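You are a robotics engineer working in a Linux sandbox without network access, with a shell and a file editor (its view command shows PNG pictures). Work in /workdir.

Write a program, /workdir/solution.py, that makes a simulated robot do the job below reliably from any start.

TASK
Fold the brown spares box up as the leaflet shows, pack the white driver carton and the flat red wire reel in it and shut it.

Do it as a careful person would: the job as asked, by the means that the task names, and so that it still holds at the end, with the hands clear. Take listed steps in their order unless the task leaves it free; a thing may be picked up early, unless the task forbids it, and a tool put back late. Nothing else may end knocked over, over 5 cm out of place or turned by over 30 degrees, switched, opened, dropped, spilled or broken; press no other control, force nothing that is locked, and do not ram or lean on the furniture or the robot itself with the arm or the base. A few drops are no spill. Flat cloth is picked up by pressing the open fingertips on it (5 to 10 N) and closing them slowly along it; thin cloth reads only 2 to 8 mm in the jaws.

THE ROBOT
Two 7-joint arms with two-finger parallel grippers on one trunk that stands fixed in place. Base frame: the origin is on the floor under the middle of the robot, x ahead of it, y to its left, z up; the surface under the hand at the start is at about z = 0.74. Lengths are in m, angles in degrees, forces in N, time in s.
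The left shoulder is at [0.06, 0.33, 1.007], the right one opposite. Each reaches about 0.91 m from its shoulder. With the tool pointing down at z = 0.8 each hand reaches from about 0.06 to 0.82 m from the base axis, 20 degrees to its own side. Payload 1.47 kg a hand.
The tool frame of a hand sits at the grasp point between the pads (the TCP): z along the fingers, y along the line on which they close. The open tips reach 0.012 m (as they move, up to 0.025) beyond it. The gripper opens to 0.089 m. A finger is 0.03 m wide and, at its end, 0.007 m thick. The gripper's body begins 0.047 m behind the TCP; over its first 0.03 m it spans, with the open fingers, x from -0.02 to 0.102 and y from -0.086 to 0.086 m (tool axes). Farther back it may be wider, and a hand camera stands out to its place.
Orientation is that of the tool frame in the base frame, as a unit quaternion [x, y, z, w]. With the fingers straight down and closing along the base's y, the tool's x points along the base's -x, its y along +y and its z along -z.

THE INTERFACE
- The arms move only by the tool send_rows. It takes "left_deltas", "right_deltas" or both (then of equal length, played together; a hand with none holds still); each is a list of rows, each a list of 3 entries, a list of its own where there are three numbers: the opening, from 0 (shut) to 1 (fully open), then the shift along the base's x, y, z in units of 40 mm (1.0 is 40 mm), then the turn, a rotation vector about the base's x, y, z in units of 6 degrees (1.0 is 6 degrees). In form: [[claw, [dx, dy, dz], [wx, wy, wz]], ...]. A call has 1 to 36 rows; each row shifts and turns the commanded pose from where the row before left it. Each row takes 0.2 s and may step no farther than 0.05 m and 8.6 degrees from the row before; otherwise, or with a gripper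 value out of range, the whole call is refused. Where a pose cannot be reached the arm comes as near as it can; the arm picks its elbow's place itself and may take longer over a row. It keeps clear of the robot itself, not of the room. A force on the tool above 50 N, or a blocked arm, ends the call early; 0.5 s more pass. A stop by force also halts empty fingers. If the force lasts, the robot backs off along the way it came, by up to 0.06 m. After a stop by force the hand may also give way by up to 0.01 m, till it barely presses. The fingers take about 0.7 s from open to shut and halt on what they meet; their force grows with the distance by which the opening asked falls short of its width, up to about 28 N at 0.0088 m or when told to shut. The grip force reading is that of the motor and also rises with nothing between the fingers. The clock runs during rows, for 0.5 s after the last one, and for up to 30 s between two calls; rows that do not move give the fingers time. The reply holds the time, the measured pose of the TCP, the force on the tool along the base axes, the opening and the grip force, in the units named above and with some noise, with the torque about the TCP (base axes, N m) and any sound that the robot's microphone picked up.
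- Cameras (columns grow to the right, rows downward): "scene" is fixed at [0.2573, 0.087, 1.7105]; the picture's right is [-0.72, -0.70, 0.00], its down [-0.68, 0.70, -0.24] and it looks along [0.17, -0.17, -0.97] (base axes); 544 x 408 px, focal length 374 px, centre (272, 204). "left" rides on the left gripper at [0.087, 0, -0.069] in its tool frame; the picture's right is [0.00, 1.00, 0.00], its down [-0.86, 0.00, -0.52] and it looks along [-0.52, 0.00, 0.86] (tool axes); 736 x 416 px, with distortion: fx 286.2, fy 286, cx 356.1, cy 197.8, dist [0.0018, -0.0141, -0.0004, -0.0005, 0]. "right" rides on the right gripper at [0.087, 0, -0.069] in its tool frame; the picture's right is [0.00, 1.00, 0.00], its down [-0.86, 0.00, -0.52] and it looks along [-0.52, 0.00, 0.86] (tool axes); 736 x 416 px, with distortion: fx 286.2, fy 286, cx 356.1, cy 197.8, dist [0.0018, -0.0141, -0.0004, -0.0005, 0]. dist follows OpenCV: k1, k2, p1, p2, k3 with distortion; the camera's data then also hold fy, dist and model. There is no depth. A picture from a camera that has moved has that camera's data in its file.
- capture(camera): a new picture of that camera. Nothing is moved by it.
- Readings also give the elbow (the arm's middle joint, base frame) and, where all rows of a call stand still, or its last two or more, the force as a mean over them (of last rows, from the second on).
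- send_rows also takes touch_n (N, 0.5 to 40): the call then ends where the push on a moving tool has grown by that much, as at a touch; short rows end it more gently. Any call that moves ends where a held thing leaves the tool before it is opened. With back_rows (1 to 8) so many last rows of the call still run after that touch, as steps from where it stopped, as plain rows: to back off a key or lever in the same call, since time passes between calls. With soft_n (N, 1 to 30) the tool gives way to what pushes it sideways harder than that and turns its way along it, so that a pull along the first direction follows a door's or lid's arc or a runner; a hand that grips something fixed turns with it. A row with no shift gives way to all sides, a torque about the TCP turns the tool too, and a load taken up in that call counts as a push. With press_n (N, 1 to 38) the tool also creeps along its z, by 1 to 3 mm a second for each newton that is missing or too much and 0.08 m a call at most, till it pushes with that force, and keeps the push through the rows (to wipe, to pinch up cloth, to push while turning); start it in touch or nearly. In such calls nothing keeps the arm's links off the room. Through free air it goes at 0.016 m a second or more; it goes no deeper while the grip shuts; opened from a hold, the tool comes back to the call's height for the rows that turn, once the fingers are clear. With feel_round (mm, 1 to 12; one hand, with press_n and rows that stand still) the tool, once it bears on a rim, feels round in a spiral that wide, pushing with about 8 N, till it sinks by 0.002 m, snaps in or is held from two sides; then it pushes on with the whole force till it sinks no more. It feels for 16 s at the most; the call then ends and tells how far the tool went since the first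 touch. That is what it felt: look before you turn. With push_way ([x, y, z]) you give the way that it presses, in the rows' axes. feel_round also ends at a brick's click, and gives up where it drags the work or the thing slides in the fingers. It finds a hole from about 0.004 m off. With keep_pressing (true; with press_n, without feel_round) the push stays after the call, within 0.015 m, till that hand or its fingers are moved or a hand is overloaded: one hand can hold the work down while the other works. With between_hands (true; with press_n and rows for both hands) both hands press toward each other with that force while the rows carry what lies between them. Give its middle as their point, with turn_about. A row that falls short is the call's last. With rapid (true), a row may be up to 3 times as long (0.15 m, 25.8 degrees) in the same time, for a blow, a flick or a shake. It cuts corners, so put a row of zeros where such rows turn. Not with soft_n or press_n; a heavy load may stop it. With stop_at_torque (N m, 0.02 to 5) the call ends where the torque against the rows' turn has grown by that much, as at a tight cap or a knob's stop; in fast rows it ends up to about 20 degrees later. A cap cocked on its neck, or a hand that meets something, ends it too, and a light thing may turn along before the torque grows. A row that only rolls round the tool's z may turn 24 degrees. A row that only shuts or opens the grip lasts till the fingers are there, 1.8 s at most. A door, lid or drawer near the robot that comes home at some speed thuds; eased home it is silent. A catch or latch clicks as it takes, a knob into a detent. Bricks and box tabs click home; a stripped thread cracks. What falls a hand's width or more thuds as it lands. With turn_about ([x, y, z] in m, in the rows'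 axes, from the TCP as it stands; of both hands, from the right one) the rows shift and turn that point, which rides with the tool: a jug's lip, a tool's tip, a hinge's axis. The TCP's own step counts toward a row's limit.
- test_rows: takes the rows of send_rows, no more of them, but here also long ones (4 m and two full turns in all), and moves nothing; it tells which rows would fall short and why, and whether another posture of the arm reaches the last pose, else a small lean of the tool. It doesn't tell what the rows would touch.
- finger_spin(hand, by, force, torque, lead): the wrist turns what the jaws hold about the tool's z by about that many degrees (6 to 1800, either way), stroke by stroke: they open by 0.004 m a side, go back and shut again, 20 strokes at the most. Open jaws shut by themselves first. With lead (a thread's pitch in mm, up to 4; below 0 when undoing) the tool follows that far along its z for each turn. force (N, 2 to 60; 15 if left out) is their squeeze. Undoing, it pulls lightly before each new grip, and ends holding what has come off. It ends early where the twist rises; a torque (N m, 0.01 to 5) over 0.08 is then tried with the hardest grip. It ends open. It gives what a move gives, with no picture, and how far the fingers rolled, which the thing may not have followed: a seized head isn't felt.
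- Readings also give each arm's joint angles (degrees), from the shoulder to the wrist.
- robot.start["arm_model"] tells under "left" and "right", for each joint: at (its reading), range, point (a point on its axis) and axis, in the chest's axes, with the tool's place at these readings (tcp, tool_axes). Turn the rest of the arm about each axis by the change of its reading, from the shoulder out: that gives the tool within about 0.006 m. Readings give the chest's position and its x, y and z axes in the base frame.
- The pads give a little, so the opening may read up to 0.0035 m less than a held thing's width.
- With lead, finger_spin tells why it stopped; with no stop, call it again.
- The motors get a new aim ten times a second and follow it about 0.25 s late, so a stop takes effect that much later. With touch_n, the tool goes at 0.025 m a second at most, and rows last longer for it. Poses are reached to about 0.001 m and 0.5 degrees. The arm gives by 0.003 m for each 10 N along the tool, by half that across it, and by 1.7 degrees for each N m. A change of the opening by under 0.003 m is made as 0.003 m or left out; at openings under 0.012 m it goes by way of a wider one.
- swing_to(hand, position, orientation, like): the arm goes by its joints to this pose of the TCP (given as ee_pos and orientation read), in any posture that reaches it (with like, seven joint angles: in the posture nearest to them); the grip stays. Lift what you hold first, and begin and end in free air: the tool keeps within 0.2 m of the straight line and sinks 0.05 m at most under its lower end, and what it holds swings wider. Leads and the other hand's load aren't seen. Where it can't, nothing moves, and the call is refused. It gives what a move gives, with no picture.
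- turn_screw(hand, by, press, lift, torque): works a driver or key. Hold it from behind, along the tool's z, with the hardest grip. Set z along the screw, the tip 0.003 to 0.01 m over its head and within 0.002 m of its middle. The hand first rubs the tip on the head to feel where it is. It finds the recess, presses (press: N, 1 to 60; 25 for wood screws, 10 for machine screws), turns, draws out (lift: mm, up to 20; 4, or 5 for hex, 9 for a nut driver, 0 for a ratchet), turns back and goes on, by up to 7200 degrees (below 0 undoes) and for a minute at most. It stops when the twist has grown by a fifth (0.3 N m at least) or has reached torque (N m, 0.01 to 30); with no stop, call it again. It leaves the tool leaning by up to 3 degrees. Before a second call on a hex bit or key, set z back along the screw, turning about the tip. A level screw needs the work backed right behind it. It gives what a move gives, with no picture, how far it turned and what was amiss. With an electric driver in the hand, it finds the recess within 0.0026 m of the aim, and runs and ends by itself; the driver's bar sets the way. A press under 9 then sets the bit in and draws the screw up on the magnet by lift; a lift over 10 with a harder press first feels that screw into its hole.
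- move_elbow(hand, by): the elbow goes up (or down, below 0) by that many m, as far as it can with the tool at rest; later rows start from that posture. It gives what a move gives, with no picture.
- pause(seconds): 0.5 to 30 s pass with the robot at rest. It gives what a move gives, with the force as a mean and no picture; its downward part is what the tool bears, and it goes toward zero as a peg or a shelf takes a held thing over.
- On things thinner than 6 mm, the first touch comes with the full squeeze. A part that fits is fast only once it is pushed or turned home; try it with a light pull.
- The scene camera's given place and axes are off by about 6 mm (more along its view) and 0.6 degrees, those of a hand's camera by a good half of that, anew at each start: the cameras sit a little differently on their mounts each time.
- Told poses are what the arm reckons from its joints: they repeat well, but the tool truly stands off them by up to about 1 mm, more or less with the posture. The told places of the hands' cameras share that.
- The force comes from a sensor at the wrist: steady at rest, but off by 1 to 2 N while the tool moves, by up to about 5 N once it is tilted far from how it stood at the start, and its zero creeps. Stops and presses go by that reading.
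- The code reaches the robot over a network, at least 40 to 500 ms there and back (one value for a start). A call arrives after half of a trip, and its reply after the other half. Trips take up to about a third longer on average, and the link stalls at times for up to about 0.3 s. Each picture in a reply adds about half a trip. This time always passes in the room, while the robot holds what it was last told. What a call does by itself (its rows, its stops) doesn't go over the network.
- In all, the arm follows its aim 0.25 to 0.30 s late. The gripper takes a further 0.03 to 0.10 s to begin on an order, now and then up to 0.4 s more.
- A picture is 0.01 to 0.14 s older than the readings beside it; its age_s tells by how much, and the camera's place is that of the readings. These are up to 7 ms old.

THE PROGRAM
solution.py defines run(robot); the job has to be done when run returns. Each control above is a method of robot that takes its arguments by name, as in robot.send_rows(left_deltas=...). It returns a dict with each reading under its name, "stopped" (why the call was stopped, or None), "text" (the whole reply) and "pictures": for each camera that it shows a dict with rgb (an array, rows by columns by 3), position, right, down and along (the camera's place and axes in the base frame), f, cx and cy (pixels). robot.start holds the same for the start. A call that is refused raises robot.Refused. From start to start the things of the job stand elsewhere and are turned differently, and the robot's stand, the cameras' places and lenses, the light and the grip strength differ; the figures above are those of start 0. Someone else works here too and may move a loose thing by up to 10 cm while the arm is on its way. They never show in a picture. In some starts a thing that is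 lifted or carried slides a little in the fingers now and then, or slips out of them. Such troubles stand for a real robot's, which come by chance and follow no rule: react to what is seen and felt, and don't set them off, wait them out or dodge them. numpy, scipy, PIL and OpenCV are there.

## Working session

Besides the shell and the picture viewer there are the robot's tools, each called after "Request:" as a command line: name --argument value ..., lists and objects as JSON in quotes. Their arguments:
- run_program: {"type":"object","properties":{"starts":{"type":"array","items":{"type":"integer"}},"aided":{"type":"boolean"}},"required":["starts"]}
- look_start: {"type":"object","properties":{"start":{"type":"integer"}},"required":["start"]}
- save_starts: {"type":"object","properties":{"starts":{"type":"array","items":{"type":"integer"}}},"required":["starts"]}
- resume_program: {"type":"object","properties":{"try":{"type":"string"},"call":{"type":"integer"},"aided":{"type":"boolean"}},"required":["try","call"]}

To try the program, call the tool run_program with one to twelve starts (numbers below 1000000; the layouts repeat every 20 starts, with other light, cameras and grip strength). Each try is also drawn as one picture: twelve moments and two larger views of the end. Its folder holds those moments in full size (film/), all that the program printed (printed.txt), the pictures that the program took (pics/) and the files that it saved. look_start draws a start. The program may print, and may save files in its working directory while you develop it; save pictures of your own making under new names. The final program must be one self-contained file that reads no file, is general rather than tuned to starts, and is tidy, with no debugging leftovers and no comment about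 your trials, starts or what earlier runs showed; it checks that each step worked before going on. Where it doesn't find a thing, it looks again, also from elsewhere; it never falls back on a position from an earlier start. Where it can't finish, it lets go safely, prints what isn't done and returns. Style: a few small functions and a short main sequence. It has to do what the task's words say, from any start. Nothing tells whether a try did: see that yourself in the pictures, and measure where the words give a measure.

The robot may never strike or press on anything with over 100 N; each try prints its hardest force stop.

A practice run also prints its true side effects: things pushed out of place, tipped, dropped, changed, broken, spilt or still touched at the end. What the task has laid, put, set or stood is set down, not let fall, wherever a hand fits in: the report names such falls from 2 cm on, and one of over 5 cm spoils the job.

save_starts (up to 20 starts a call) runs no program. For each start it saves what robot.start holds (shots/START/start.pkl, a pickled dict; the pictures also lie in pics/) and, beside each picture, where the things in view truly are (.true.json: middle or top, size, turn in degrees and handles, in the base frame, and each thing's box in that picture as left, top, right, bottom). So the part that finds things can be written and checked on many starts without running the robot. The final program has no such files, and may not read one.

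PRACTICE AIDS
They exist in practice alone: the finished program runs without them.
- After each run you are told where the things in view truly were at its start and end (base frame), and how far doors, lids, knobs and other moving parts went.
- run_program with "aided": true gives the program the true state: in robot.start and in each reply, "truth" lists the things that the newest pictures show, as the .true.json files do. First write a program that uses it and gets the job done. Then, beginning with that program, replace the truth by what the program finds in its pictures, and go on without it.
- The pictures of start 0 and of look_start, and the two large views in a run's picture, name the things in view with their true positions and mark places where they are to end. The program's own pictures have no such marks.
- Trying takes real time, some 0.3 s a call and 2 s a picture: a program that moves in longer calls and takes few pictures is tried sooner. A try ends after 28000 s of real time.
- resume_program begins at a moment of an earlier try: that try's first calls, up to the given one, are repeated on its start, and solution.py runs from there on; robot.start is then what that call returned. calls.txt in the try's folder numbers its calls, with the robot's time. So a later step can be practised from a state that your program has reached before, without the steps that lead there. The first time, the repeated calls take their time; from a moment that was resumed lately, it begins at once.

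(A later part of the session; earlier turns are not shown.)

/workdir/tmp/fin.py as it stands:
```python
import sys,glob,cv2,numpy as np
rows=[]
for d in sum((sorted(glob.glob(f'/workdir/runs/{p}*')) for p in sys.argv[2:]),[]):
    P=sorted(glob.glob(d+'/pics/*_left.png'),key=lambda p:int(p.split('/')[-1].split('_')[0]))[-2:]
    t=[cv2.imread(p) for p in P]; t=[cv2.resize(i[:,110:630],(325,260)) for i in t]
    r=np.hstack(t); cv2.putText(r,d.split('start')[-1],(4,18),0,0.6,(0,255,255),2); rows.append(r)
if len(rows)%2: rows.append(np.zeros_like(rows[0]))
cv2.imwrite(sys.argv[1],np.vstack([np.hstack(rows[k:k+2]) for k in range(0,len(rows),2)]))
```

```bash
cd /workdir && sed -n 760,1160p solution.py
```

```text
def turn_round(job, y):
    """Roll the right hand by way of the quarter turn that its wrist allows."""
    job.right.go(job.box.tips((0, y, 130), tool(90)))


def straddle(hand, place, z, gap):
    """Come down with the open fingers either side of a standing panel."""
    def at(height):
        return place.tips((0, 0, height), tool(0))._replace(gap=gap)
    hand.go(at(110), at(z + 45))
    hand.lower(at(z))


def pinch(hand, place, z, name):
    hand.shape(place.tips((0, 0, z), tool(0)), step=4, still=4)
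    if not 1.5 < hand.opening() < 5:
        raise Trouble(f'the {name} is not in the fingers')


def fold_near_side(job):
    stand_by(job.right)
    hold_down(job, job.left, 62, 30)
    fold_panel(job, job.right, 'near side', 55, 138, 80, force=14, dwell=20)


def slide_blank(job):
    """Take the blank by its near side and slide it to the work place."""
    hand = job.right
    stand_by(job.left)
    hand.go(job.box.tips((-60, 0, 170), tool(90)))
    look(job, hand, 'near side')
    straddle(hand, job.box.child(-95, 0, 90), 15, 50)
    pinch(hand, job.box.child(-91.5, 0, 90), 15, 'near side')
    drawn_in = job.box._replace(x=min(job.box.x - 15, job.goal.x))
    hand.go(*(place.tips((-91.5, 0, 15), tool(90)) for place in (drawn_in, job.goal)),
            step=12, turn=3, still=2)
    hand.grip(40)
    job.box = job.goal
    hand.rise()
    hand.go(job.box.tips((0, -80, 170), tool(90)))
    look(job, hand, 'near side')
    if job.box.distance(job.goal) > 15:
        raise Trouble('the blank did not come along')


def turn_outward(job):
    """Pin the blank with the left hand and roll the right one round for the far side."""
    if not job.left.pressing:
        turn_round(job, -130)
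        job.right.go(job.box.tips((80, -130, 170), tool(180)))
        hold_down(job, job.left, 62, 30)


def fold_far_side(job):
    turn_outward(job)
    fold_panel(job, job.right, 'far side', 55, 138, 80, force=14, dwell=20)


def half_finger(axes, way):
    """How far the shut fingers stand out from their middle in this direction."""
    x, y, _ = abs(axes.inv().apply(way))
    return max(15 * x + 6 * y, 8 * x + 13 * y)


def fold_ear(job, hand, side, end, heading):
    """Sweep an ear in round its side's end until it nearly lies against the side."""
    s, t = (-1 if side == 'near' else 1), (-1 if end == 'back' else 1)
    name, axes = f'{side} {end} ear', tool(heading, 6 * s, 0)

    def at(a, shift=(0, 0, 0)):
        along, face = vec(-s * sin(a), t * cos(a), 0), vec(-s * cos(a), -t * sin(a), 0)
        behind = 38 * along - (1.5 + half_finger(axes, face)) * face
        height = np.interp(a, (0, 105, 162), (16, 25, 14))  # rising keeps the ear off the floor
        return job.box.tips(vec(93 * s, 73 * t, height) + behind + shift, axes)
    for _ in range(3):
        hand.go(at(0, (22 * s, 0, 100)), at(0, (22 * s, 0, 56)))
        hand.lower(at(0, (22 * s, 0, 0)))
        hand.go(*map(at, np.linspace(0, 162, 15)), step=12, still=3)
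        hand.go(*map(at, range(142, 60, -20)), at(65, (0, 0, 90)), step=20)
        job.angles[name] = 88
        if look(job, hand, name) > 45:
            return
    raise Trouble(f'the {name} does not stay in')


def straighten_side(job, s, heading):
    """Tip a side back upright, until its ears stand on the floor."""
    def at(out, z):
        axes = tool(heading)
        return job.box.tips((s * (93 + half_finger(axes, [1, 0, 0]) + out), 45, z), axes)
    job.left.go(at(22, 110), at(22, 35), at(6, 35), step=20)
    job.left.feel(at(-8, 35), 6)
    job.left.go(at(12, 35), at(12, 110), step=25)


def fold_back_ears(job):
    turn_outward(job)
    fold_ear(job, job.right, 'far', 'back', 180)
    turn_round(job, -140)
    fold_ear(job, job.right, 'near', 'back', 0)


def hold_floor(job):
    """Change over: the right hand pins the floor and the left one is free to work."""
    if not job.right.pressing:
        job.right.go(job.box.tips((0, -150, 170), tool(0, -30)))
        job.left.rise()
        job.left.go(job.box.tips((0, 170, 140), tool(45)))
        hold_down(job, job.right, -20, -30, 30)


def fold_front_ears(job):
    hold_floor(job)
    for side, s, heading in (('far', 1, 125), ('near', -1, 45)):
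        fold_ear(job, job.left, side, 'front', heading)
        straighten_side(job, s, heading)


def raise_front_wall(job):
    """Crease the inner wall, and by it as a handle lift the front wall."""
    hand = job.left
    hold_floor(job)
    job.edges = []
    fold_panel(job, hand, 'wall top', 59, 125, 53, heading=0, arcs=(65, 65))
    if job.edges:  # the felt edge trues the box's place
        job.box = job.box.child(0, np.clip(job.box.local(job.edges[0])[1] - FELT_EDGE, -3, 3))
    straddle(hand, job.box.child(0, 150), 25, 70)
    pinch(hand, job.box.child(0, 134), 25, 'inner wall')
    hand.go(*(job.box.tips((0, 80 + 54 * cos(a), 25 + 50 * sin(a)), tool(0))
              for a in np.linspace(7.5, 75, 10)), step=8, still=2)
    hand.shape(hand.aim(job.box.way([0, 25, 0]), 80), step=5, still=2)
    hand.rise(125)
    job.angles['front wall'] = 34


def outside(job, y, z, lean, gap):
    """The left hand over the front wall, with the tip of its outer finger at y and z."""
    return job.box.tips((0, y, z), tool(0, lean), gap, (0, -gap / 2))


def roll_inner_wall(job):
    """Stand the front wall up with one finger and roll the inner wall over the ears with the other."""
    hand = job.left
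    hand.go(outside(job, 195, 110, 25, 48), outside(job, 195, 48, 25, 48))
    hand.shape(outside(job, 130, 48, 25, 48), outside(job, 79.5, 48, 25, 48), step=6)
    hand.shape(outside(job, 79, 47, 15, 48), outside(job, 78.5, 45, 5, 48), step=2, turn=2)
    for gap, z in ((48, 38), (46, 30), (39, 23), (31, 17.5), (24, 15)):
        hand.shape(outside(job, 78.5, z, 0, gap), step=2, turn=2)


def squeeze_inner_wall(job):
    """Squeeze the inner wall upright; rocking the hand lifts its tabs over the floor."""
    hand = job.left

    def shut(lean, width):
        return outside(job, 78.5, 15, lean, width)._replace(gap=0)
    for _ in range(4):
        width = hand.opening()
        hand.shape(outside(job, 78.5, 15, -6, width + 5), shut(-6, width), turn=3, still=3)
        hand.shape(shut(12, width - 6), turn=2, still=1)
        hand.grip(22)
        hand.shape(outside(job, 79, 15, 0, 22), shut(0, 10), turn=3, still=3)
        if hand.opening() < 11:
            return
    raise Trouble('the inner wall does not go upright')


def seat_tabs(job):
    """Press on the front wall's top, so that the tabs go home in their slots."""
    hand = job.left

    def at(z, gap):
        return job.box.tips((0, 73, z), tool(0), gap)
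    hand.grip(24)
    hand.shape(at(80, 24), at(72, 0), step=10)
    hand.feel(at(50, 0))
    hand.go(hand.aim(-13 * UP), step=1.5, still=3)
    hand.rise(80)


def lock_front_wall(job):
    hold_floor(job)
    for _ in range(4):
        if job.clicks < 2:
            roll_inner_wall(job)
            squeeze_inner_wall(job)
            seat_tabs(job)
    if job.clicks < 2:
        raise Trouble('the tabs did not click into their slots')
    job.angles.update({'near side': 90, 'far side': 90, 'front wall': 90, 'wall top': 88, 'inner wall': 92})


def hold_front_wall(job):
    hand = job.left
    hand.rise()
    straddle(hand, job.box.child(0, 73), 30, 44)
    hand.shape(job.box.tips((0, 73, 17), tool(0), 16), step=4)
    if not 8 < hand.grip(0) < 11:
        raise Trouble('the front wall is not in the fingers')


def hold_lid(job):
    """Pin the lid to the table with the left hand."""
    if not job.left.pressing:
        job.left.grip(30)
        hold_down(job, job.left, -165, 20)


def ray(angle):
    return vec(0, cos(angle), sin(angle))


def lift_flap(job):
    """Slide the box along to give the lid room, and lift the flap's edge off the table."""
    job.right.rise()
    job.right.go(job.box.tips((0, -250, 150), tool(0)))
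    hold_front_wall(job)
    job.box = job.goal._replace(y=PACKING_Y)
    job.left.go(job.box.tips((0, 73, 17), tool(0), 10)._replace(gap=0), step=10, turn=3)
    hold_lid(job)
    fold_panel(job, job.right, 'flap', 46, 60, 18, heading=0)


def on_flap(job, angle, gap=0):
    """The right hand on the flap, with the back wall and the lid in line at this angle."""
    crease, lean = vec(0, -76.5, 1.5) + 199 * ray(180 - angle), angle / 3 - 25
    return job.box.tips(crease + 17 * ray(90 - lean), tool(0, lean), gap)


def take_flap(job):
    """Hook the lifted flap's edge with one finger, tip it up and pinch it."""
    hand = job.right

    def at(point):
        return job.box.tips(point, tool(0, -25), 40, (0, 21.5))
    hand.rise()
    hand.swing(at((0, -324, 110)))
    hand.go(at((0, -324, 110)), at((0, -324, 40)))
    hand.lower(at((0, -324, 8)))
    hand.go(*(at(vec(0, -275, 1.5) + 46 * ray(180 - a) - 20 * ray(115)) for a in range(33, 66, 8)), step=4)
    hand.shape(on_flap(job, 2.5), step=4, still=4)
    if not 1.5 < hand.opening() < 5:
        raise Trouble('the flap is not in the fingers')


def fold_back_wall(job):
    """Draw the back wall up by the flap, which sets its crease, and let it down again."""
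    hand = job.right
    hold_front_wall(job)
    take_flap(job)
    hand.go(*(on_flap(job, angle) for angle in range(4, 93, 4)), still=5)
    hand.go(*(on_flap(job, angle) for angle in range(84, 35, -8)), on_flap(job, 36, 50))
    hand.rise(230)
    hand.go(job.box.tips((-30, -200, 230), tool(0)))
    refit(job, hand.shot(), [{'back wall': 28, 'lid': 1}, {'back wall': 3, 'lid': 20}])
    if job.angles['back wall'] < 22:
        raise Trouble('the back wall has not taken its crease')


def fold_wings(job):
    hold_lid(job)
    job.angles.update({'floor': 26, 'back wall': 0, 'lid': 0})
    fold_panel(job, job.right, 'flap', 46, 120, 50, heading=0)
    fold_panel(job, job.right, 'near wing', 47.5, 166, 82)
    turn_round(job, -310)
    fold_panel(job, job.right, 'far wing', 47.5, 166, 82)
    turn_round(job, -310)


def overlook(job):
    """Look at the box from above with the left hand; returns how far its floor is tipped."""
    job.left.rise(150)
    job.left.go(job.box.tips((20, -30, 200), tool(0)))
    refit(job, job.left.shot(), [{'floor': 27, 'back wall': 0}, {'floor': 0, 'back wall': 28}])
    return job.angles['floor']


def right_box(job):
    """Pinning the lid may tip the box back; press its floor down on the table again."""
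    hand = job.left
    stand_by(job.right)
    for _ in range(4):
        tilt = overlook(job)
        if tilt < 6:
            return
        way = [job.box.tips(vec(0, -76.5, 5) + 70 * ray(a), tool(-90)) for a in (tilt + 25, tilt / 2, 0)]
        hand.go(job.box.tips((0, -30, 160), tool(-90)), way[0])
        hand.go(*way[1:], step=3, still=2, touch_n=10)
    raise Trouble('the box does not stand on its floor')


# ---------------------------------------------------------------- packing and shutting

def pack(job):
    for name, x in (('carton', -35), ('reel', 42)):
        put(job, name, job.box.child(x, 0), 76, 7)


def behind_lid(job, point, gap=0, depth=7):
    """The right hand leaning back, with the tip of the finger nearer the box at this point."""
    return job.box.tips(point, tool(0, -35), gap, (0, -gap / 2 - depth))


def raise_lid(job):
    """Get under the lid and push it upright."""
    way = [behind_lid(job, point) for point in ((0, -335, 150), (0, -335, 13))]
    job.right.swing(way[0])
    job.right.go(*way)
    job.right.go(*(behind_lid(job, vec(0, -76.5, 1.5) + 178 * ray(180 - a)) for a in np.linspace(3, 90, 16)),
                 step=12, still=5)


def tuck_lid(job):
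    """Push the lid over against the left hand, which then tucks the flap in."""
    left, right, hinge = job.left, job.right, vec(0, -76.5, 56.5)

    def front(point, lean):
        return job.box.tips(point, tool(90, lean), 30, (-15, 0))

    def on_lid(a, out=55, down=0):
        point = hinge + out * ray(a) + ray(a + 90) * (1.5 + max(0, 6 * sin(a - 35)))
        return behind_lid(job, point - down * UP, 60, 0)
    left.go(front((0, 100, 120), 30), front((0, 100, 35), 30))
    left.go(front((0, 78.5, 35), 30), step=5)
    raise_lid(job)
    right.shape(on_lid(75, 130), on_lid(72, 110), on_lid(72, 80), *map(on_lid, (70, 55, 45, 35, 25)),
                step=5, touch_n=15)
    crease = hinge + 143.5 * ray(26)
    left.go(front((0, 115, 45), 30), front((0, 115, 92), 10), step=20)
    left.go(*(front(crease + 46 * ray(a) - 10 * UP, 10) for a in range(-21, -70, -8)),
            front((0, 63, 66), 10), step=6, still=2)
    right.go(on_lid(25, down=16), step=1.5, touch_n=18, still=2)
    left.go(front((0, 100, 80), 10), front((0, 150, 140), 10), step=10)
    right.go(on_lid(25, down=26.5), step=1.5, touch_n=15, still=2)
    right.shape(right.aim(job.box.way([0, -15, 25])), step=5)


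def press_lid(job):
    """Press the tucked lid's front down level with the walls; true if it gets there."""
    def at(z):
        return job.box.tips((0, 45, z), tool(0))
    job.left.go(at(120), at(80))
    job.left.feel(at(57), 12)
    level = job.left.tip()[2] < 62
    job.left.rise()
    return level


def shut_lid(job):
    overlook(job)
    for _ in range(4):
        tuck_lid(job)
        stand_by(job.right)
        job.left.go(job.box.tips((-20, 0, 220), tool(0, 20, 180)))
        refit(job, job.left.shot(), [{'back wall': 88, 'lid': 90}, {'back wall': 50, 'lid': 42}], (0, 15))
        if job.angles['back wall'] + job.angles['lid'] > 172 and press_lid(job):
            return
    raise Trouble('the lid does not stay shut')


def let_go(job):
    for hand in (job.right, job.left):
        try:
            hand.grip(min(hand.opening() + 20, OPEN) if hand.opening() > 1 else 0)
            hand.rise(200)
        except (Trouble, job.robot.Refused):
            print(f'The {hand.side} hand could not be lifted clear.')


def attempt(job, step):
    """Do a step; after a trouble, let go, find the box again and try anew."""
    for count in range(4):
        job.searched = count > 0
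        try:
            if job.searched:
                let_go(job)
                search_box(job)
            step(job)
            return True
        except (Trouble, job.robot.Refused) as reason:
            print(f'Trouble: {reason}.')
    return False


STEPS = [calibrate, clear_place, fold_near_side, slide_blank, fold_far_side, fold_back_ears,
         fold_front_ears, raise_front_wall, lock_front_wall, lift_flap, fold_back_wall,
         fold_wings, right_box, pack, shut_lid]


def run(robot):
    job = Job(robot)
    for index, step in enumerate(STEPS):
        if not attempt(job, step):
            print('Not done:', ', '.join(later.__name__.replace('_', ' ') for later in STEPS[index:]))
            break
    else:
        print('The box is folded, packed and shut.')
    let_go(job)
```

Request:
run_program --starts '[6294,6378,6210,6252,6315,6168]'

```text
start 6294: the program ran to its end; ended at 1044 s after 544 calls; force stops 0; side effects: none; picture: runs/086_start6294/film.png
truly, at the start (base frame, m): brown spares box middle [0.413, -0.205, 0.741], turned 162.0 degrees; white driver carton middle [0.363, 0.183, 0.748], turned -96.0 degrees; brown spares box inside top [0.412, -0.207, 0.743], turned 162.0 degrees; flat red wire reel middle [0.469, 0.17, 0.748], turned -57.0 degrees; brown spares box back wall middle [0.381, -0.304, 0.741], turned to -0.0 degrees (shut 90.0, open 0.0); brown spares box left back ear middle [0.495, -0.339, 0.741], turned to 0.0 degrees (shut 90.0, open 0.0); brown spares box left side middle [0.526, -0.241, 0.741], turned to -0.0 degrees (shut 90.0, open 0.0); brown spares box lid middle [0.351, -0.399, 0.741], turned to 0.0 degrees (shut 90.0, open 0.0); brown spares box right back ear middle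 [0.268, -0.267, 0.741], turned to 0.0 degrees (shut 90.0, open 0.0); brown spares box left lid wing middle [0.453, -0.435, 0.741], turned to 0.0 degrees (shut 90.0, open 0.0); brown spares box right side middle [0.299, -0.169, 0.741], turned to -0.0 degrees (shut 90.0, open 0.0); brown spares box front wall middle [0.444, -0.106, 0.741], turned to -0.0 degrees (shut 90.0, open 0.0); brown spares box left front ear middle [0.557, -0.144, 0.741], turned to -0.0 degrees (shut 90.0, open 0.0); box leaflet middle [0.692, -0.173, 0.873], turned -85.0 degrees; brown spares box wall top middle [0.454, -0.076, 0.741], turned to -0.0 degrees (shut 90.0, open 0.0); brown spares box right lid wing middle [0.247, -0.369, 0.741], turned to 0.0 degrees (shut 90.0, open 0.0)
truly, at the end (base frame, m): brown spares box middle [0.407, 0.108, 0.741], turned -180.0 degrees; brown spares box wall top middle [0.407, 0.182, 0.797], turned to 89.8 degrees (shut 90.0, open 0.0); brown spares box lid middle [0.407, 0.101, 0.796], turned to 92.7 degrees (shut 90.0, open 0.0); brown spares box lid flap middle [0.407, 0.174, 0.772], turned to 87.1 degrees (shut 90.0, open 0.0); brown spares box inner wall middle [0.407, 0.178, 0.769], turned to 89.5 degrees (shut 90.0, open 0.0); brown spares box front wall middle [0.407, 0.185, 0.769], turned to 89.5 degrees (shut 90.0, open 0.0); brown spares box left lid wing middle [0.495, 0.105, 0.775], turned to 88.1 degrees (shut 90.0, open 0.0); brown spares box right lid wing middle [0.319, 0.104, 0.775], turned to 88.1 degrees (shut 90.0, open 0.0); brown spares box left side middle [0.499, 0.109, 0.769], turned to 89.3 degrees (shut 90.0, open 0.0); brown spares box right side middle [0.315, 0.108, 0.769], turned to 89.3 degrees (shut 90.0, open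 0.0); brown spares box back wall middle [0.407, 0.031, 0.769], turned to 87.7 degrees (shut 90.0, open 0.0); brown spares box left back ear middle [0.47, 0.035, 0.769], turned to 89.5 degrees (shut 90.0, open 0.0); blue workshop t-shirt middle [0.578, 0.358, 0.783], its own corners (two of the hem, then the upper outer ends) [[0.672, 0.366, 0.744], [0.568, 0.339, 0.742], [0.658, 0.487, 0.752], [0.647, 0.298, 0.741]], the middle of its top edge [0.467, 0.39, 0.744], 12% lying open; box leaflet middle [0.692, -0.173, 0.873], turned -85.0 degrees
truly, parts that move: brown spares box back wall turns from 90 (shut) to 0 (open) degrees: -0 at the start, -0.7 to 90.5 on the way, 87.7 at the end; brown spares box left back ear turns from 90 (shut) to 0 (open) degrees: 0 at the start, -16.5 to 159.4 on the way, 89.5 at the end; brown spares box left side turns from 90 (shut) to 0 (open) degrees: -0 at the start, -0 to 142.2 on the way, 89.3 at the end; brown spares box lid turns from 90 (shut) to 0 (open) degrees: 0 at the start, -0.4 to 92.7 on the way, 92.7 at the end; brown spares box right back ear turns from 90 (shut) to 0 (open) degrees: 0 at the start, -6.8 to 160.8 on the way, 89.4 at the end; brown spares box left lid wing turns from 90 (shut) to 0 (open) degrees: 0 at the start, 0 to 163 on the way, 88.1 at the end; brown spares box right side turns from 90 (shut) to 0 (open) degrees: -0 at the start, -0 to 138 on the way, 89.3 at the end; brown spares box front wall turns from 90 (shut) to 0 (open) degrees: -0 at the start, -0 to 91.1 on the way, 89.5 at the end
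The box is folded, packed and shut.

start 6378: the program ran to its end; ended at 1024 s after 530 calls; force stops 0; side effects: none; picture: runs/086_start6378/film.png
truly, at the start (base frame, m): brown spares box middle [0.41, -0.123, 0.741], turned -169.0 degrees; white driver carton middle [0.347, 0.224, 0.748], turned 172.0 degrees; brown spares box inside top [0.41, -0.124, 0.743], turned -169.0 degrees; flat red wire reel middle [0.437, 0.189, 0.748], turned -99.0 degrees; brown spares box left side middle [0.527, -0.1, 0.741], turned to -0.0 degrees (shut 90.0, open 0.0); brown spares box front wall middle [0.39, -0.02, 0.741], turned to -0.0 degrees (shut 90.0, open 0.0); brown spares box left front ear middle [0.507, 0.001, 0.741], turned to -0.0 degrees (shut 90.0, open 0.0); brown spares box wall top middle [0.384, 0.01, 0.741], turned to -0.0 degrees (shut 90.0, open 0.0); brown spares box back wall middle [0.43, -0.225, 0.741], turned to -0.0 degrees (shut 90.0, open 0.0); box leaflet middle [0.681, 0.011, 0.873], turned -85.0 degrees; brown spares box left back ear middle [0.547, -0.2, 0.741], turned to 0.0 degrees (shut 90.0, open 0.0); brown spares box inner wall middle [0.378, 0.04, 0.741], turned to -0.0 degrees (shut 90.0, open 0.0); brown spares box right side middle [0.293, -0.146, 0.741], turned to -0.0 degrees (shut 90.0, open 0.0); brown spares box right front ear middle [0.273, -0.045, 0.741], turned to -0.0 degrees (shut 90.0, open 0.0); brown spares box right back ear middle [0.313, -0.246, 0.741], turned to 0.0 degrees (shut 90.0, open 0.0); brown spares box lid middle [0.449, -0.322, 0.741], turned to 0.0 degrees (shut 90.0, open 0.0)
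truly, at the end (base frame, m): brown spares box middle [0.389, 0.113, 0.741], turned -180.0 degrees; brown spares box wall top middle [0.389, 0.187, 0.797], turned to 88.7 degrees (shut 90.0, open 0.0); brown spares box lid middle [0.39, 0.106, 0.796], turned to 92.8 degrees (shut 90.0, open 0.0); brown spares box lid flap middle [0.389, 0.179, 0.772], turned to 87.0 degrees (shut 90.0, open 0.0); brown spares box inner wall middle [0.389, 0.183, 0.77], turned to 90.6 degrees (shut 90.0, open 0.0); brown spares box front wall middle [0.389, 0.19, 0.769], turned to 89.5 degrees (shut 90.0, open 0.0); brown spares box left lid wing middle [0.477, 0.11, 0.775], turned to 88.1 degrees (shut 90.0, open 0.0); brown spares box right lid wing middle [0.302, 0.109, 0.775], turned to 88.1 degrees (shut 90.0, open 0.0); brown spares box left side middle [0.481, 0.114, 0.769], turned to 89.4 degrees (shut 90.0, open 0.0); brown spares box right side middle [0.298, 0.113, 0.769], turned to 89.4 degrees (shut 90.0, open 0.0); brown spares box back wall middle [0.39, 0.036, 0.769], turned to 87.7 degrees (shut 90.0, open 0.0); brown spares box left back ear middle [0.452, 0.04, 0.769], turned to 89.6 degrees (shut 90.0, open 0.0); box leaflet middle [0.681, 0.011, 0.873], turned -85.0 degrees; blue workshop t-shirt middle [0.578, 0.408, 0.784], its own corners (two of the hem, then the upper outer ends) [[0.672, 0.416, 0.744], [0.568, 0.389, 0.742], [0.658, 0.537, 0.752], [0.647, 0.348, 0.741]], the middle of its top edge [0.467, 0.44, 0.744], 12% lying open
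truly, parts that move: brown spares box left side turns from 90 (shut) to 0 (open) degrees: -0 at the start, -0 to 141.4 on the way, 89.4 at the end; brown spares box front wall turns from 90 (shut) to 0 (open) degrees: -0 at the start, -0.1 to 90.9 on the way, 89.5 at the end; brown spares box left front ear turns from 90 (shut) to 0 (open) degrees: -0 at the start, -14 to 163.5 on the way, 89.6 at the end; brown spares box wall top turns from 90 (shut) to 0 (open) degrees: -0 at the start, -0 to 111.9 on the way, 88.7 at the end; brown spares box back wall turns from 90 (shut) to 0 (open) degrees: -0 at the start, -0.3 to 90.5 on the way, 87.7 at the end; brown spares box left back ear turns from 90 (shut) to 0 (open) degrees: 0 at the start, -13.9 to 161.9 on the way, 89.6 at the end; brown spares box inner wall turns from 90 (shut) to 0 (open) degrees: -0 at the start, -8.2 to 109.4 on the way, 90.6 at the end; brown spares box right side turns from 90 (shut) to 0 (open) degrees: -0 at the start, -0 to 138.2 on the way, 89.4 at the end
The box is folded, packed and shut.

start 6210: the program ran to its end; ended at 1021 s after 546 calls; force stops 0; side effects: none; picture: runs/086_start6210/film.png
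truly, at the start (base frame, m): brown spares box middle [0.415, -0.068, 0.741], turned 177.0 degrees; white driver carton middle [0.332, 0.226, 0.748], turned -3.0 degrees; brown spares box inside top [0.415, -0.07, 0.743], turned 177.0 degrees; flat red wire reel middle [0.435, 0.183, 0.748], turned -95.0 degrees; brown spares box inner wall middle [0.425, 0.097, 0.741], turned to -0.0 degrees (shut 90.0, open 0.0); brown spares box wall top middle [0.423, 0.067, 0.741], turned to -0.0 degrees (shut 90.0, open 0.0); brown spares box back wall middle [0.409, -0.172, 0.741], turned to -0.0 degrees (shut 90.0, open 0.0); brown spares box right back ear middle [0.29, -0.164, 0.741], turned to 0.0 degrees (shut 90.0, open 0.0); brown spares box front wall middle [0.421, 0.036, 0.741], turned to -0.0 degrees (shut 90.0, open 0.0); brown spares box right side middle [0.296, -0.061, 0.741], turned to -0.0 degrees (shut 90.0, open 0.0); blue workshop t-shirt middle [0.578, 0.408, 0.784], its own corners (two of the hem, then the upper outer ends) [[0.672, 0.416, 0.744], [0.568, 0.389, 0.742], [0.658, 0.537, 0.752], [0.647, 0.348, 0.741]], the middle of its top edge [0.467, 0.44, 0.744], 12% lying open; brown spares box right front ear middle [0.302, 0.041, 0.741], turned to -0.0 degrees (shut 90.0, open 0.0); brown spares box lid middle [0.403, -0.271, 0.741], turned to 0.0 degrees (shut 90.0, open 0.0); brown spares box right lid wing middle [0.295, -0.268, 0.741], turned to 0.0 degrees (shut 90.0, open 0.0); brown spares box left back ear middle [0.528, -0.177, 0.741], turned to 0.0 degrees (shut 90.0, open 0.0); brown spares box left front ear middle [0.54, 0.027, 0.741], turned to -0.0 degrees (shut 90.0, open 0.0)
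truly, at the end (base frame, m): brown spares box middle [0.399, 0.111, 0.741], turned 180.0 degrees; brown spares box wall top middle [0.399, 0.185, 0.797], turned to 89.1 degrees (shut 90.0, open 0.0); brown spares box lid middle [0.399, 0.104, 0.796], turned to 92.8 degrees (shut 90.0, open 0.0); brown spares box lid flap middle [0.399, 0.177, 0.772], turned to 86.9 degrees (shut 90.0, open 0.0); brown spares box inner wall middle [0.399, 0.181, 0.77], turned to 90.2 degrees (shut 90.0, open 0.0); brown spares box front wall middle [0.399, 0.188, 0.769], turned to 89.5 degrees (shut 90.0, open 0.0); brown spares box right lid wing middle [0.311, 0.108, 0.775], turned to 88.1 degrees (shut 90.0, open 0.0); brown spares box left lid wing middle [0.487, 0.107, 0.775], turned to 88.1 degrees (shut 90.0, open 0.0); brown spares box right side middle [0.307, 0.112, 0.769], turned to 89.4 degrees (shut 90.0, open 0.0); brown spares box left side middle [0.491, 0.111, 0.769], turned to 89.4 degrees (shut 90.0, open 0.0); brown spares box back wall middle [0.399, 0.034, 0.769], turned to 87.7 degrees (shut 90.0, open 0.0); brown spares box left back ear middle [0.461, 0.038, 0.769], turned to 89.5 degrees (shut 90.0, open 0.0); blue workshop t-shirt middle [0.578, 0.408, 0.784], its own corners (two of the hem, then the upper outer ends) [[0.672, 0.416, 0.744], [0.568, 0.389, 0.742], [0.658, 0.537, 0.752], [0.647, 0.348, 0.741]], the middle of its top edge [0.467, 0.44, 0.744], 12% lying open; box leaflet middle [0.682, -0.063, 0.873], turned -100.0 degrees
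truly, parts that move: brown spares box inner wall turns from 90 (shut) to 0 (open) degrees: -0 at the start, -6.8 to 108.2 on the way, 90.2 at the end; brown spares box wall top turns from 90 (shut) to 0 (open) degrees: -0 at the start, -0 to 112 on the way, 89.1 at the end; brown spares box back wall turns from 90 (shut) to 0 (open) degrees: -0 at the start, -0.5 to 90.5 on the way, 87.7 at the end; brown spares box right back ear turns from 90 (shut) to 0 (open) degrees: 0 at the start, -6.1 to 162.4 on the way, 89.5 at the end; brown spares box front wall turns from 90 (shut) to 0 (open) degrees: -0 at the start, -0 to 91.3 on the way, 89.5 at the end; brown spares box right side turns from 90 (shut) to 0 (open) degrees: -0 at the start, -0 to 137.7 on the way, 89.4 at the end; brown spares box right front ear turns from 90 (shut) to 0 (open) degrees: -0 at the start, -6.1 to 163.3 on the way, 89.6 at the end; brown spares box lid turns from 90 (shut) to 0 (open) degrees: 0 at the start, -0.4 to 92.8 on the way, 92.8 at the end
The box is folded, packed and shut.

start 6252: the program ran to its end; ended at 1064 s after 549 calls; force stops 0; side effects: none; picture: runs/086_start6252/film.png
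truly, at the start (base frame, m): brown spares box middle [0.456, -0.031, 0.741], turned 173.0 degrees; white driver carton middle [0.394, 0.244, 0.748], turned -33.0 degrees; brown spares box inside top [0.455, -0.033, 0.743], turned 173.0 degrees; flat red wire reel middle [0.518, 0.226, 0.748], turned -86.0 degrees; brown spares box back wall middle [0.443, -0.134, 0.741], turned to -0.0 degrees (shut 90.0, open 0.0); brown spares box lid middle [0.431, -0.233, 0.741], turned to 0.0 degrees (shut 90.0, open 0.0); brown spares box left back ear middle [0.561, -0.147, 0.741], turned to 0.0 degrees (shut 90.0, open 0.0); brown spares box right back ear middle [0.325, -0.118, 0.741], turned to 0.0 degrees (shut 90.0, open 0.0); brown spares box inner wall middle [0.476, 0.133, 0.741], turned to -0.0 degrees (shut 90.0, open 0.0); brown spares box left lid wing middle [0.537, -0.249, 0.741], turned to 0.0 degrees (shut 90.0, open 0.0); brown spares box wall top middle [0.472, 0.103, 0.741], turned to -0.0 degrees (shut 90.0, open 0.0); brown spares box right lid wing middle [0.323, -0.223, 0.741], turned to 0.0 degrees (shut 90.0, open 0.0); brown spares box left side middle [0.574, -0.046, 0.741], turned to -0.0 degrees (shut 90.0, open 0.0); brown spares box right side middle [0.337, -0.016, 0.741], turned to -0.0 degrees (shut 90.0, open 0.0); blue workshop t-shirt middle [0.628, 0.407, 0.784], its own corners (two of the hem, then the upper outer ends) [[0.722, 0.416, 0.744], [0.618, 0.388, 0.742], [0.709, 0.536, 0.752], [0.697, 0.348, 0.741]], the middle of its top edge [0.518, 0.44, 0.744], 12% lying open; brown spares box front wall middle [0.468, 0.073, 0.741], turned to -0.0 degrees (shut 90.0, open 0.0)
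truly, at the end (base frame, m): brown spares box middle [0.45, 0.111, 0.741], turned -180.0 degrees; brown spares box wall top middle [0.449, 0.185, 0.797], turned to 88.1 degrees (shut 90.0, open 0.0); brown spares box lid middle [0.45, 0.104, 0.795], turned to 93.0 degrees (shut 90.0, open 0.0); brown spares box lid flap middle [0.449, 0.177, 0.771], turned to 86.8 degrees (shut 90.0, open 0.0); brown spares box inner wall middle [0.449, 0.181, 0.77], turned to 91.1 degrees (shut 90.0, open 0.0); brown spares box front wall middle [0.449, 0.188, 0.769], turned to 89.5 degrees (shut 90.0, open 0.0); brown spares box left lid wing middle [0.538, 0.108, 0.774], turned to 88.1 degrees (shut 90.0, open 0.0); brown spares box right lid wing middle [0.362, 0.107, 0.774], turned to 88.1 degrees (shut 90.0, open 0.0); brown spares box left side middle [0.542, 0.112, 0.769], turned to 89.4 degrees (shut 90.0, open 0.0); brown spares box right side middle [0.358, 0.111, 0.769], turned to 89.4 degrees (shut 90.0, open 0.0); brown spares box back wall middle [0.45, 0.034, 0.769], turned to 87.8 degrees (shut 90.0, open 0.0); blue workshop t-shirt middle [0.628, 0.407, 0.784], its own corners (two of the hem, then the upper outer ends) [[0.722, 0.416, 0.744], [0.618, 0.388, 0.742], [0.709, 0.536, 0.752], [0.697, 0.348, 0.741]], the middle of its top edge [0.518, 0.44, 0.744], 12% lying open; box leaflet middle [0.74, -0.061, 0.873], turned -94.0 degrees
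truly, parts that move: brown spares box back wall turns from 90 (shut) to 0 (open) degrees: -0 at the start, -0.1 to 90.5 on the way, 87.8 at the end; brown spares box lid turns from 90 (shut) to 0 (open) degrees: 0 at the start, -0.4 to 93 on the way, 93 at the end; brown spares box left back ear turns from 90 (shut) to 0 (open) degrees: 0 at the start, -16.3 to 161.8 on the way, 89.5 at the end; brown spares box right back ear turns from 90 (shut) to 0 (open) degrees: 0 at the start, -9 to 158.5 on the way, 89.5 at the end; brown spares box inner wall turns from 90 (shut) to 0 (open) degrees: -0 at the start, -6.4 to 109.3 on the way, 91.1 at the end; brown spares box left lid wing turns from 90 (shut) to 0 (open) degrees: 0 at the start, 0 to 164 on the way, 88.1 at the end; brown spares box wall top turns from 90 (shut) to 0 (open) degrees: -0 at the start, -0 to 109.3 on the way, 88.1 at the end; brown spares box right lid wing turns from 90 (shut) to 0 (open) degrees: 0 at the start, 0 to 163.5 on the way, 88.1 at the end
The box is folded, packed and shut.

start 6315: the program ran to its end; ended at 1074 s after 544 calls; force stops 0; side effects: none; picture: runs/086_start6315/film.png
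truly, at the start (base frame, m): brown spares box middle [0.404, -0.036, 0.741], turned 178.0 degrees; white driver carton middle [0.33, 0.243, 0.748], turned -170.0 degrees; brown spares box inside top [0.404, -0.038, 0.743], turned 178.0 degrees; flat red wire reel middle [0.469, 0.222, 0.748], turned -81.0 degrees; brown spares box back wall middle [0.401, -0.141, 0.741], turned to -0.0 degrees (shut 90.0, open 0.0); brown spares box left back ear middle [0.52, -0.143, 0.741], turned to 0.0 degrees (shut 90.0, open 0.0); brown spares box left side middle [0.523, -0.04, 0.741], turned to -0.0 degrees (shut 90.0, open 0.0); box leaflet middle [0.68, -0.031, 0.873], turned -95.0 degrees; brown spares box lid middle [0.398, -0.24, 0.741], turned to 0.0 degrees (shut 90.0, open 0.0); blue workshop t-shirt middle [0.578, 0.407, 0.784], its own corners (two of the hem, then the upper outer ends) [[0.672, 0.416, 0.744], [0.568, 0.388, 0.742], [0.659, 0.536, 0.752], [0.647, 0.348, 0.741]], the middle of its top edge [0.468, 0.44, 0.744], 12% lying open; brown spares box left lid wing middle [0.505, -0.246, 0.741], turned to 0.0 degrees (shut 90.0, open 0.0); brown spares box right back ear middle [0.282, -0.135, 0.741], turned to 0.0 degrees (shut 90.0, open 0.0); brown spares box front wall middle [0.408, 0.068, 0.741], turned to -0.0 degrees (shut 90.0, open 0.0); brown spares box right side middle [0.285, -0.032, 0.741], turned to -0.0 degrees (shut 90.0, open 0.0); brown spares box left front ear middle [0.527, 0.062, 0.741], turned to -0.0 degrees (shut 90.0, open 0.0); brown spares box wall top middle [0.409, 0.099, 0.741], turned to -0.0 degrees (shut 90.0, open 0.0)
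truly, at the end (base frame, m): brown spares box middle [0.39, 0.109, 0.741], turned -179.0 degrees; brown spares box wall top middle [0.39, 0.183, 0.797], turned to 88.0 degrees (shut 90.0, open 0.0); brown spares box lid middle [0.39, 0.102, 0.796], turned to 92.9 degrees (shut 90.0, open 0.0); brown spares box lid flap middle [0.39, 0.175, 0.772], turned to 86.9 degrees (shut 90.0, open 0.0); brown spares box inner wall middle [0.39, 0.179, 0.77], turned to 91.2 degrees (shut 90.0, open 0.0); brown spares box front wall middle [0.389, 0.186, 0.769], turned to 89.5 degrees (shut 90.0, open 0.0); brown spares box left lid wing middle [0.478, 0.106, 0.775], turned to 88.1 degrees (shut 90.0, open 0.0); brown spares box right lid wing middle [0.303, 0.105, 0.775], turned to 88.1 degrees (shut 90.0, open 0.0); brown spares box left side middle [0.482, 0.11, 0.769], turned to 89.4 degrees (shut 90.0, open 0.0); brown spares box right side middle [0.298, 0.109, 0.769], turned to 89.4 degrees (shut 90.0, open 0.0); brown spares box back wall middle [0.391, 0.032, 0.769], turned to 87.7 degrees (shut 90.0, open 0.0); brown spares box left back ear middle [0.453, 0.037, 0.769], turned to 89.6 degrees (shut 90.0, open 0.0); blue workshop t-shirt middle [0.578, 0.407, 0.784], its own corners (two of the hem, then the upper outer ends) [[0.672, 0.416, 0.744], [0.568, 0.388, 0.742], [0.659, 0.536, 0.752], [0.647, 0.348, 0.741]], the middle of its top edge [0.468, 0.44, 0.744], 12% lying open; box leaflet middle [0.68, -0.031, 0.873], turned -95.0 degrees
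truly, parts that move: brown spares box back wall turns from 90 (shut) to 0 (open) degrees: -0 at the start, -0.1 to 90.5 on the way, 87.7 at the end; brown spares box left back ear turns from 90 (shut) to 0 (open) degrees: 0 at the start, -13.2 to 157.8 on the way, 89.6 at the end; brown spares box left side turns from 90 (shut) to 0 (open) degrees: -0 at the start, -0 to 141.1 on the way, 89.4 at the end; brown spares box lid turns from 90 (shut) to 0 (open) degrees: 0 at the start, -0.4 to 92.9 on the way, 92.9 at the end; brown spares box left lid wing turns from 90 (shut) to 0 (open) degrees: 0 at the start, 0 to 163.3 on the way, 88.1 at the end; brown spares box right back ear turns from 90 (shut) to 0 (open) degrees: 0 at the start, -8.2 to 161.8 on the way, 89.5 at the end; brown spares box front wall turns from 90 (shut) to 0 (open) degrees: -0 at the start, -0.1 to 91.2 on the way, 89.5 at the end; brown spares box right side turns from 90 (shut) to 0 (open) degrees: -0 at the start, -0 to 138.7 on the way, 89.4 at the end
The box is folded, packed and shut.

start 6168: the program ran to its end; ended at 1103 s after 543 calls; force stops 0; side effects: none; picture: runs/086_start6168/film.png
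truly, at the start (base frame, m): brown spares box middle [0.418, -0.163, 0.741], turned -168.0 degrees; white driver carton middle [0.312, 0.187, 0.748], turned 74.0 degrees; brown spares box inside top [0.418, -0.165, 0.743], turned -168.0 degrees; flat red wire reel middle [0.412, 0.135, 0.748], turned -71.0 degrees; brown spares box back wall middle [0.439, -0.265, 0.741], turned to -0.0 degrees (shut 90.0, open 0.0); brown spares box inner wall middle [0.384, -0.001, 0.741], turned to -0.0 degrees (shut 90.0, open 0.0); brown spares box left back ear middle [0.555, -0.239, 0.741], turned to 0.0 degrees (shut 90.0, open 0.0); brown spares box left side middle [0.534, -0.139, 0.741], turned to -0.0 degrees (shut 90.0, open 0.0); brown spares box wall top middle [0.39, -0.031, 0.741], turned to -0.0 degrees (shut 90.0, open 0.0); box leaflet middle [0.679, -0.114, 0.873], turned -80.0 degrees; brown spares box left front ear middle [0.513, -0.038, 0.741], turned to -0.0 degrees (shut 90.0, open 0.0); brown spares box lid middle [0.459, -0.362, 0.741], turned to 0.0 degrees (shut 90.0, open 0.0); brown spares box left lid wing middle [0.566, -0.343, 0.741], turned to 0.0 degrees (shut 90.0, open 0.0); brown spares box front wall middle [0.396, -0.061, 0.741], turned to -0.0 degrees (shut 90.0, open 0.0); brown spares box right back ear middle [0.322, -0.288, 0.741], turned to 0.0 degrees (shut 90.0, open 0.0); brown spares box right side middle [0.301, -0.187, 0.741], turned to -0.0 degrees (shut 90.0, open 0.0)
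truly, at the end (base frame, m): brown spares box middle [0.367, 0.113, 0.741], turned -179.0 degrees; brown spares box wall top middle [0.365, 0.187, 0.797], turned to 88.7 degrees (shut 90.0, open 0.0); brown spares box lid middle [0.367, 0.106, 0.796], turned to 92.8 degrees (shut 90.0, open 0.0); brown spares box lid flap middle [0.365, 0.179, 0.772], turned to 86.9 degrees (shut 90.0, open 0.0); brown spares box inner wall middle [0.365, 0.183, 0.77], turned to 90.5 degrees (shut 90.0, open 0.0); brown spares box front wall middle [0.365, 0.19, 0.769], turned to 89.5 degrees (shut 90.0, open 0.0); brown spares box left lid wing middle [0.455, 0.112, 0.775], turned to 88.1 degrees (shut 90.0, open 0.0); brown spares box right lid wing middle [0.28, 0.107, 0.775], turned to 88.1 degrees (shut 90.0, open 0.0); brown spares box left side middle [0.459, 0.116, 0.769], turned to 89.4 degrees (shut 90.0, open 0.0); brown spares box right side middle [0.275, 0.111, 0.769], turned to 89.4 degrees (shut 90.0, open 0.0); brown spares box back wall middle [0.369, 0.036, 0.769], turned to 87.7 degrees (shut 90.0, open 0.0); brown spares box left back ear middle [0.431, 0.041, 0.769], turned to 89.6 degrees (shut 90.0, open 0.0); blue workshop t-shirt middle [0.578, 0.357, 0.784], its own corners (two of the hem, then the upper outer ends) [[0.672, 0.366, 0.744], [0.568, 0.338, 0.742], [0.659, 0.486, 0.752], [0.647, 0.298, 0.741]], the middle of its top edge [0.468, 0.39, 0.744], 12% lying open; box leaflet middle [0.679, -0.114, 0.873], turned -80.0 degrees
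truly, parts that move: brown spares box back wall turns from 90 (shut) to 0 (open) degrees: -0 at the start, -0.3 to 90.5 on the way, 87.7 at the end; brown spares box inner wall turns from 90 (shut) to 0 (open) degrees: -0 at the start, -7.2 to 111.4 on the way, 90.5 at the end; brown spares box left back ear turns from 90 (shut) to 0 (open) degrees: 0 at the start, -17.3 to 159.6 on the way, 89.6 at the end; brown spares box left side turns from 90 (shut) to 0 (open) degrees: -0 at the start, -0 to 142.4 on the way, 89.4 at the end; brown spares box wall top turns from 90 (shut) to 0 (open) degrees: -0 at the start, -0 to 111.9 on the way, 88.7 at the end; brown spares box left front ear turns from 90 (shut) to 0 (open) degrees: -0 at the start, -17.4 to 169.3 on the way, 89.6 at the end; brown spares box lid turns from 90 (shut) to 0 (open) degrees: 0 at the start, -0.4 to 92.8 on the way, 92.8 at the end; brown spares box left lid wing turns from 90 (shut) to 0 (open) degrees: 0 at the start, 0 to 163.9 on the way, 88.1 at the end
The box is folded, packed and shut.
```

```bash
cd /workdir && python3 tmp/fin.py tmp/fin086.png 086
```

```text
(no output)
```

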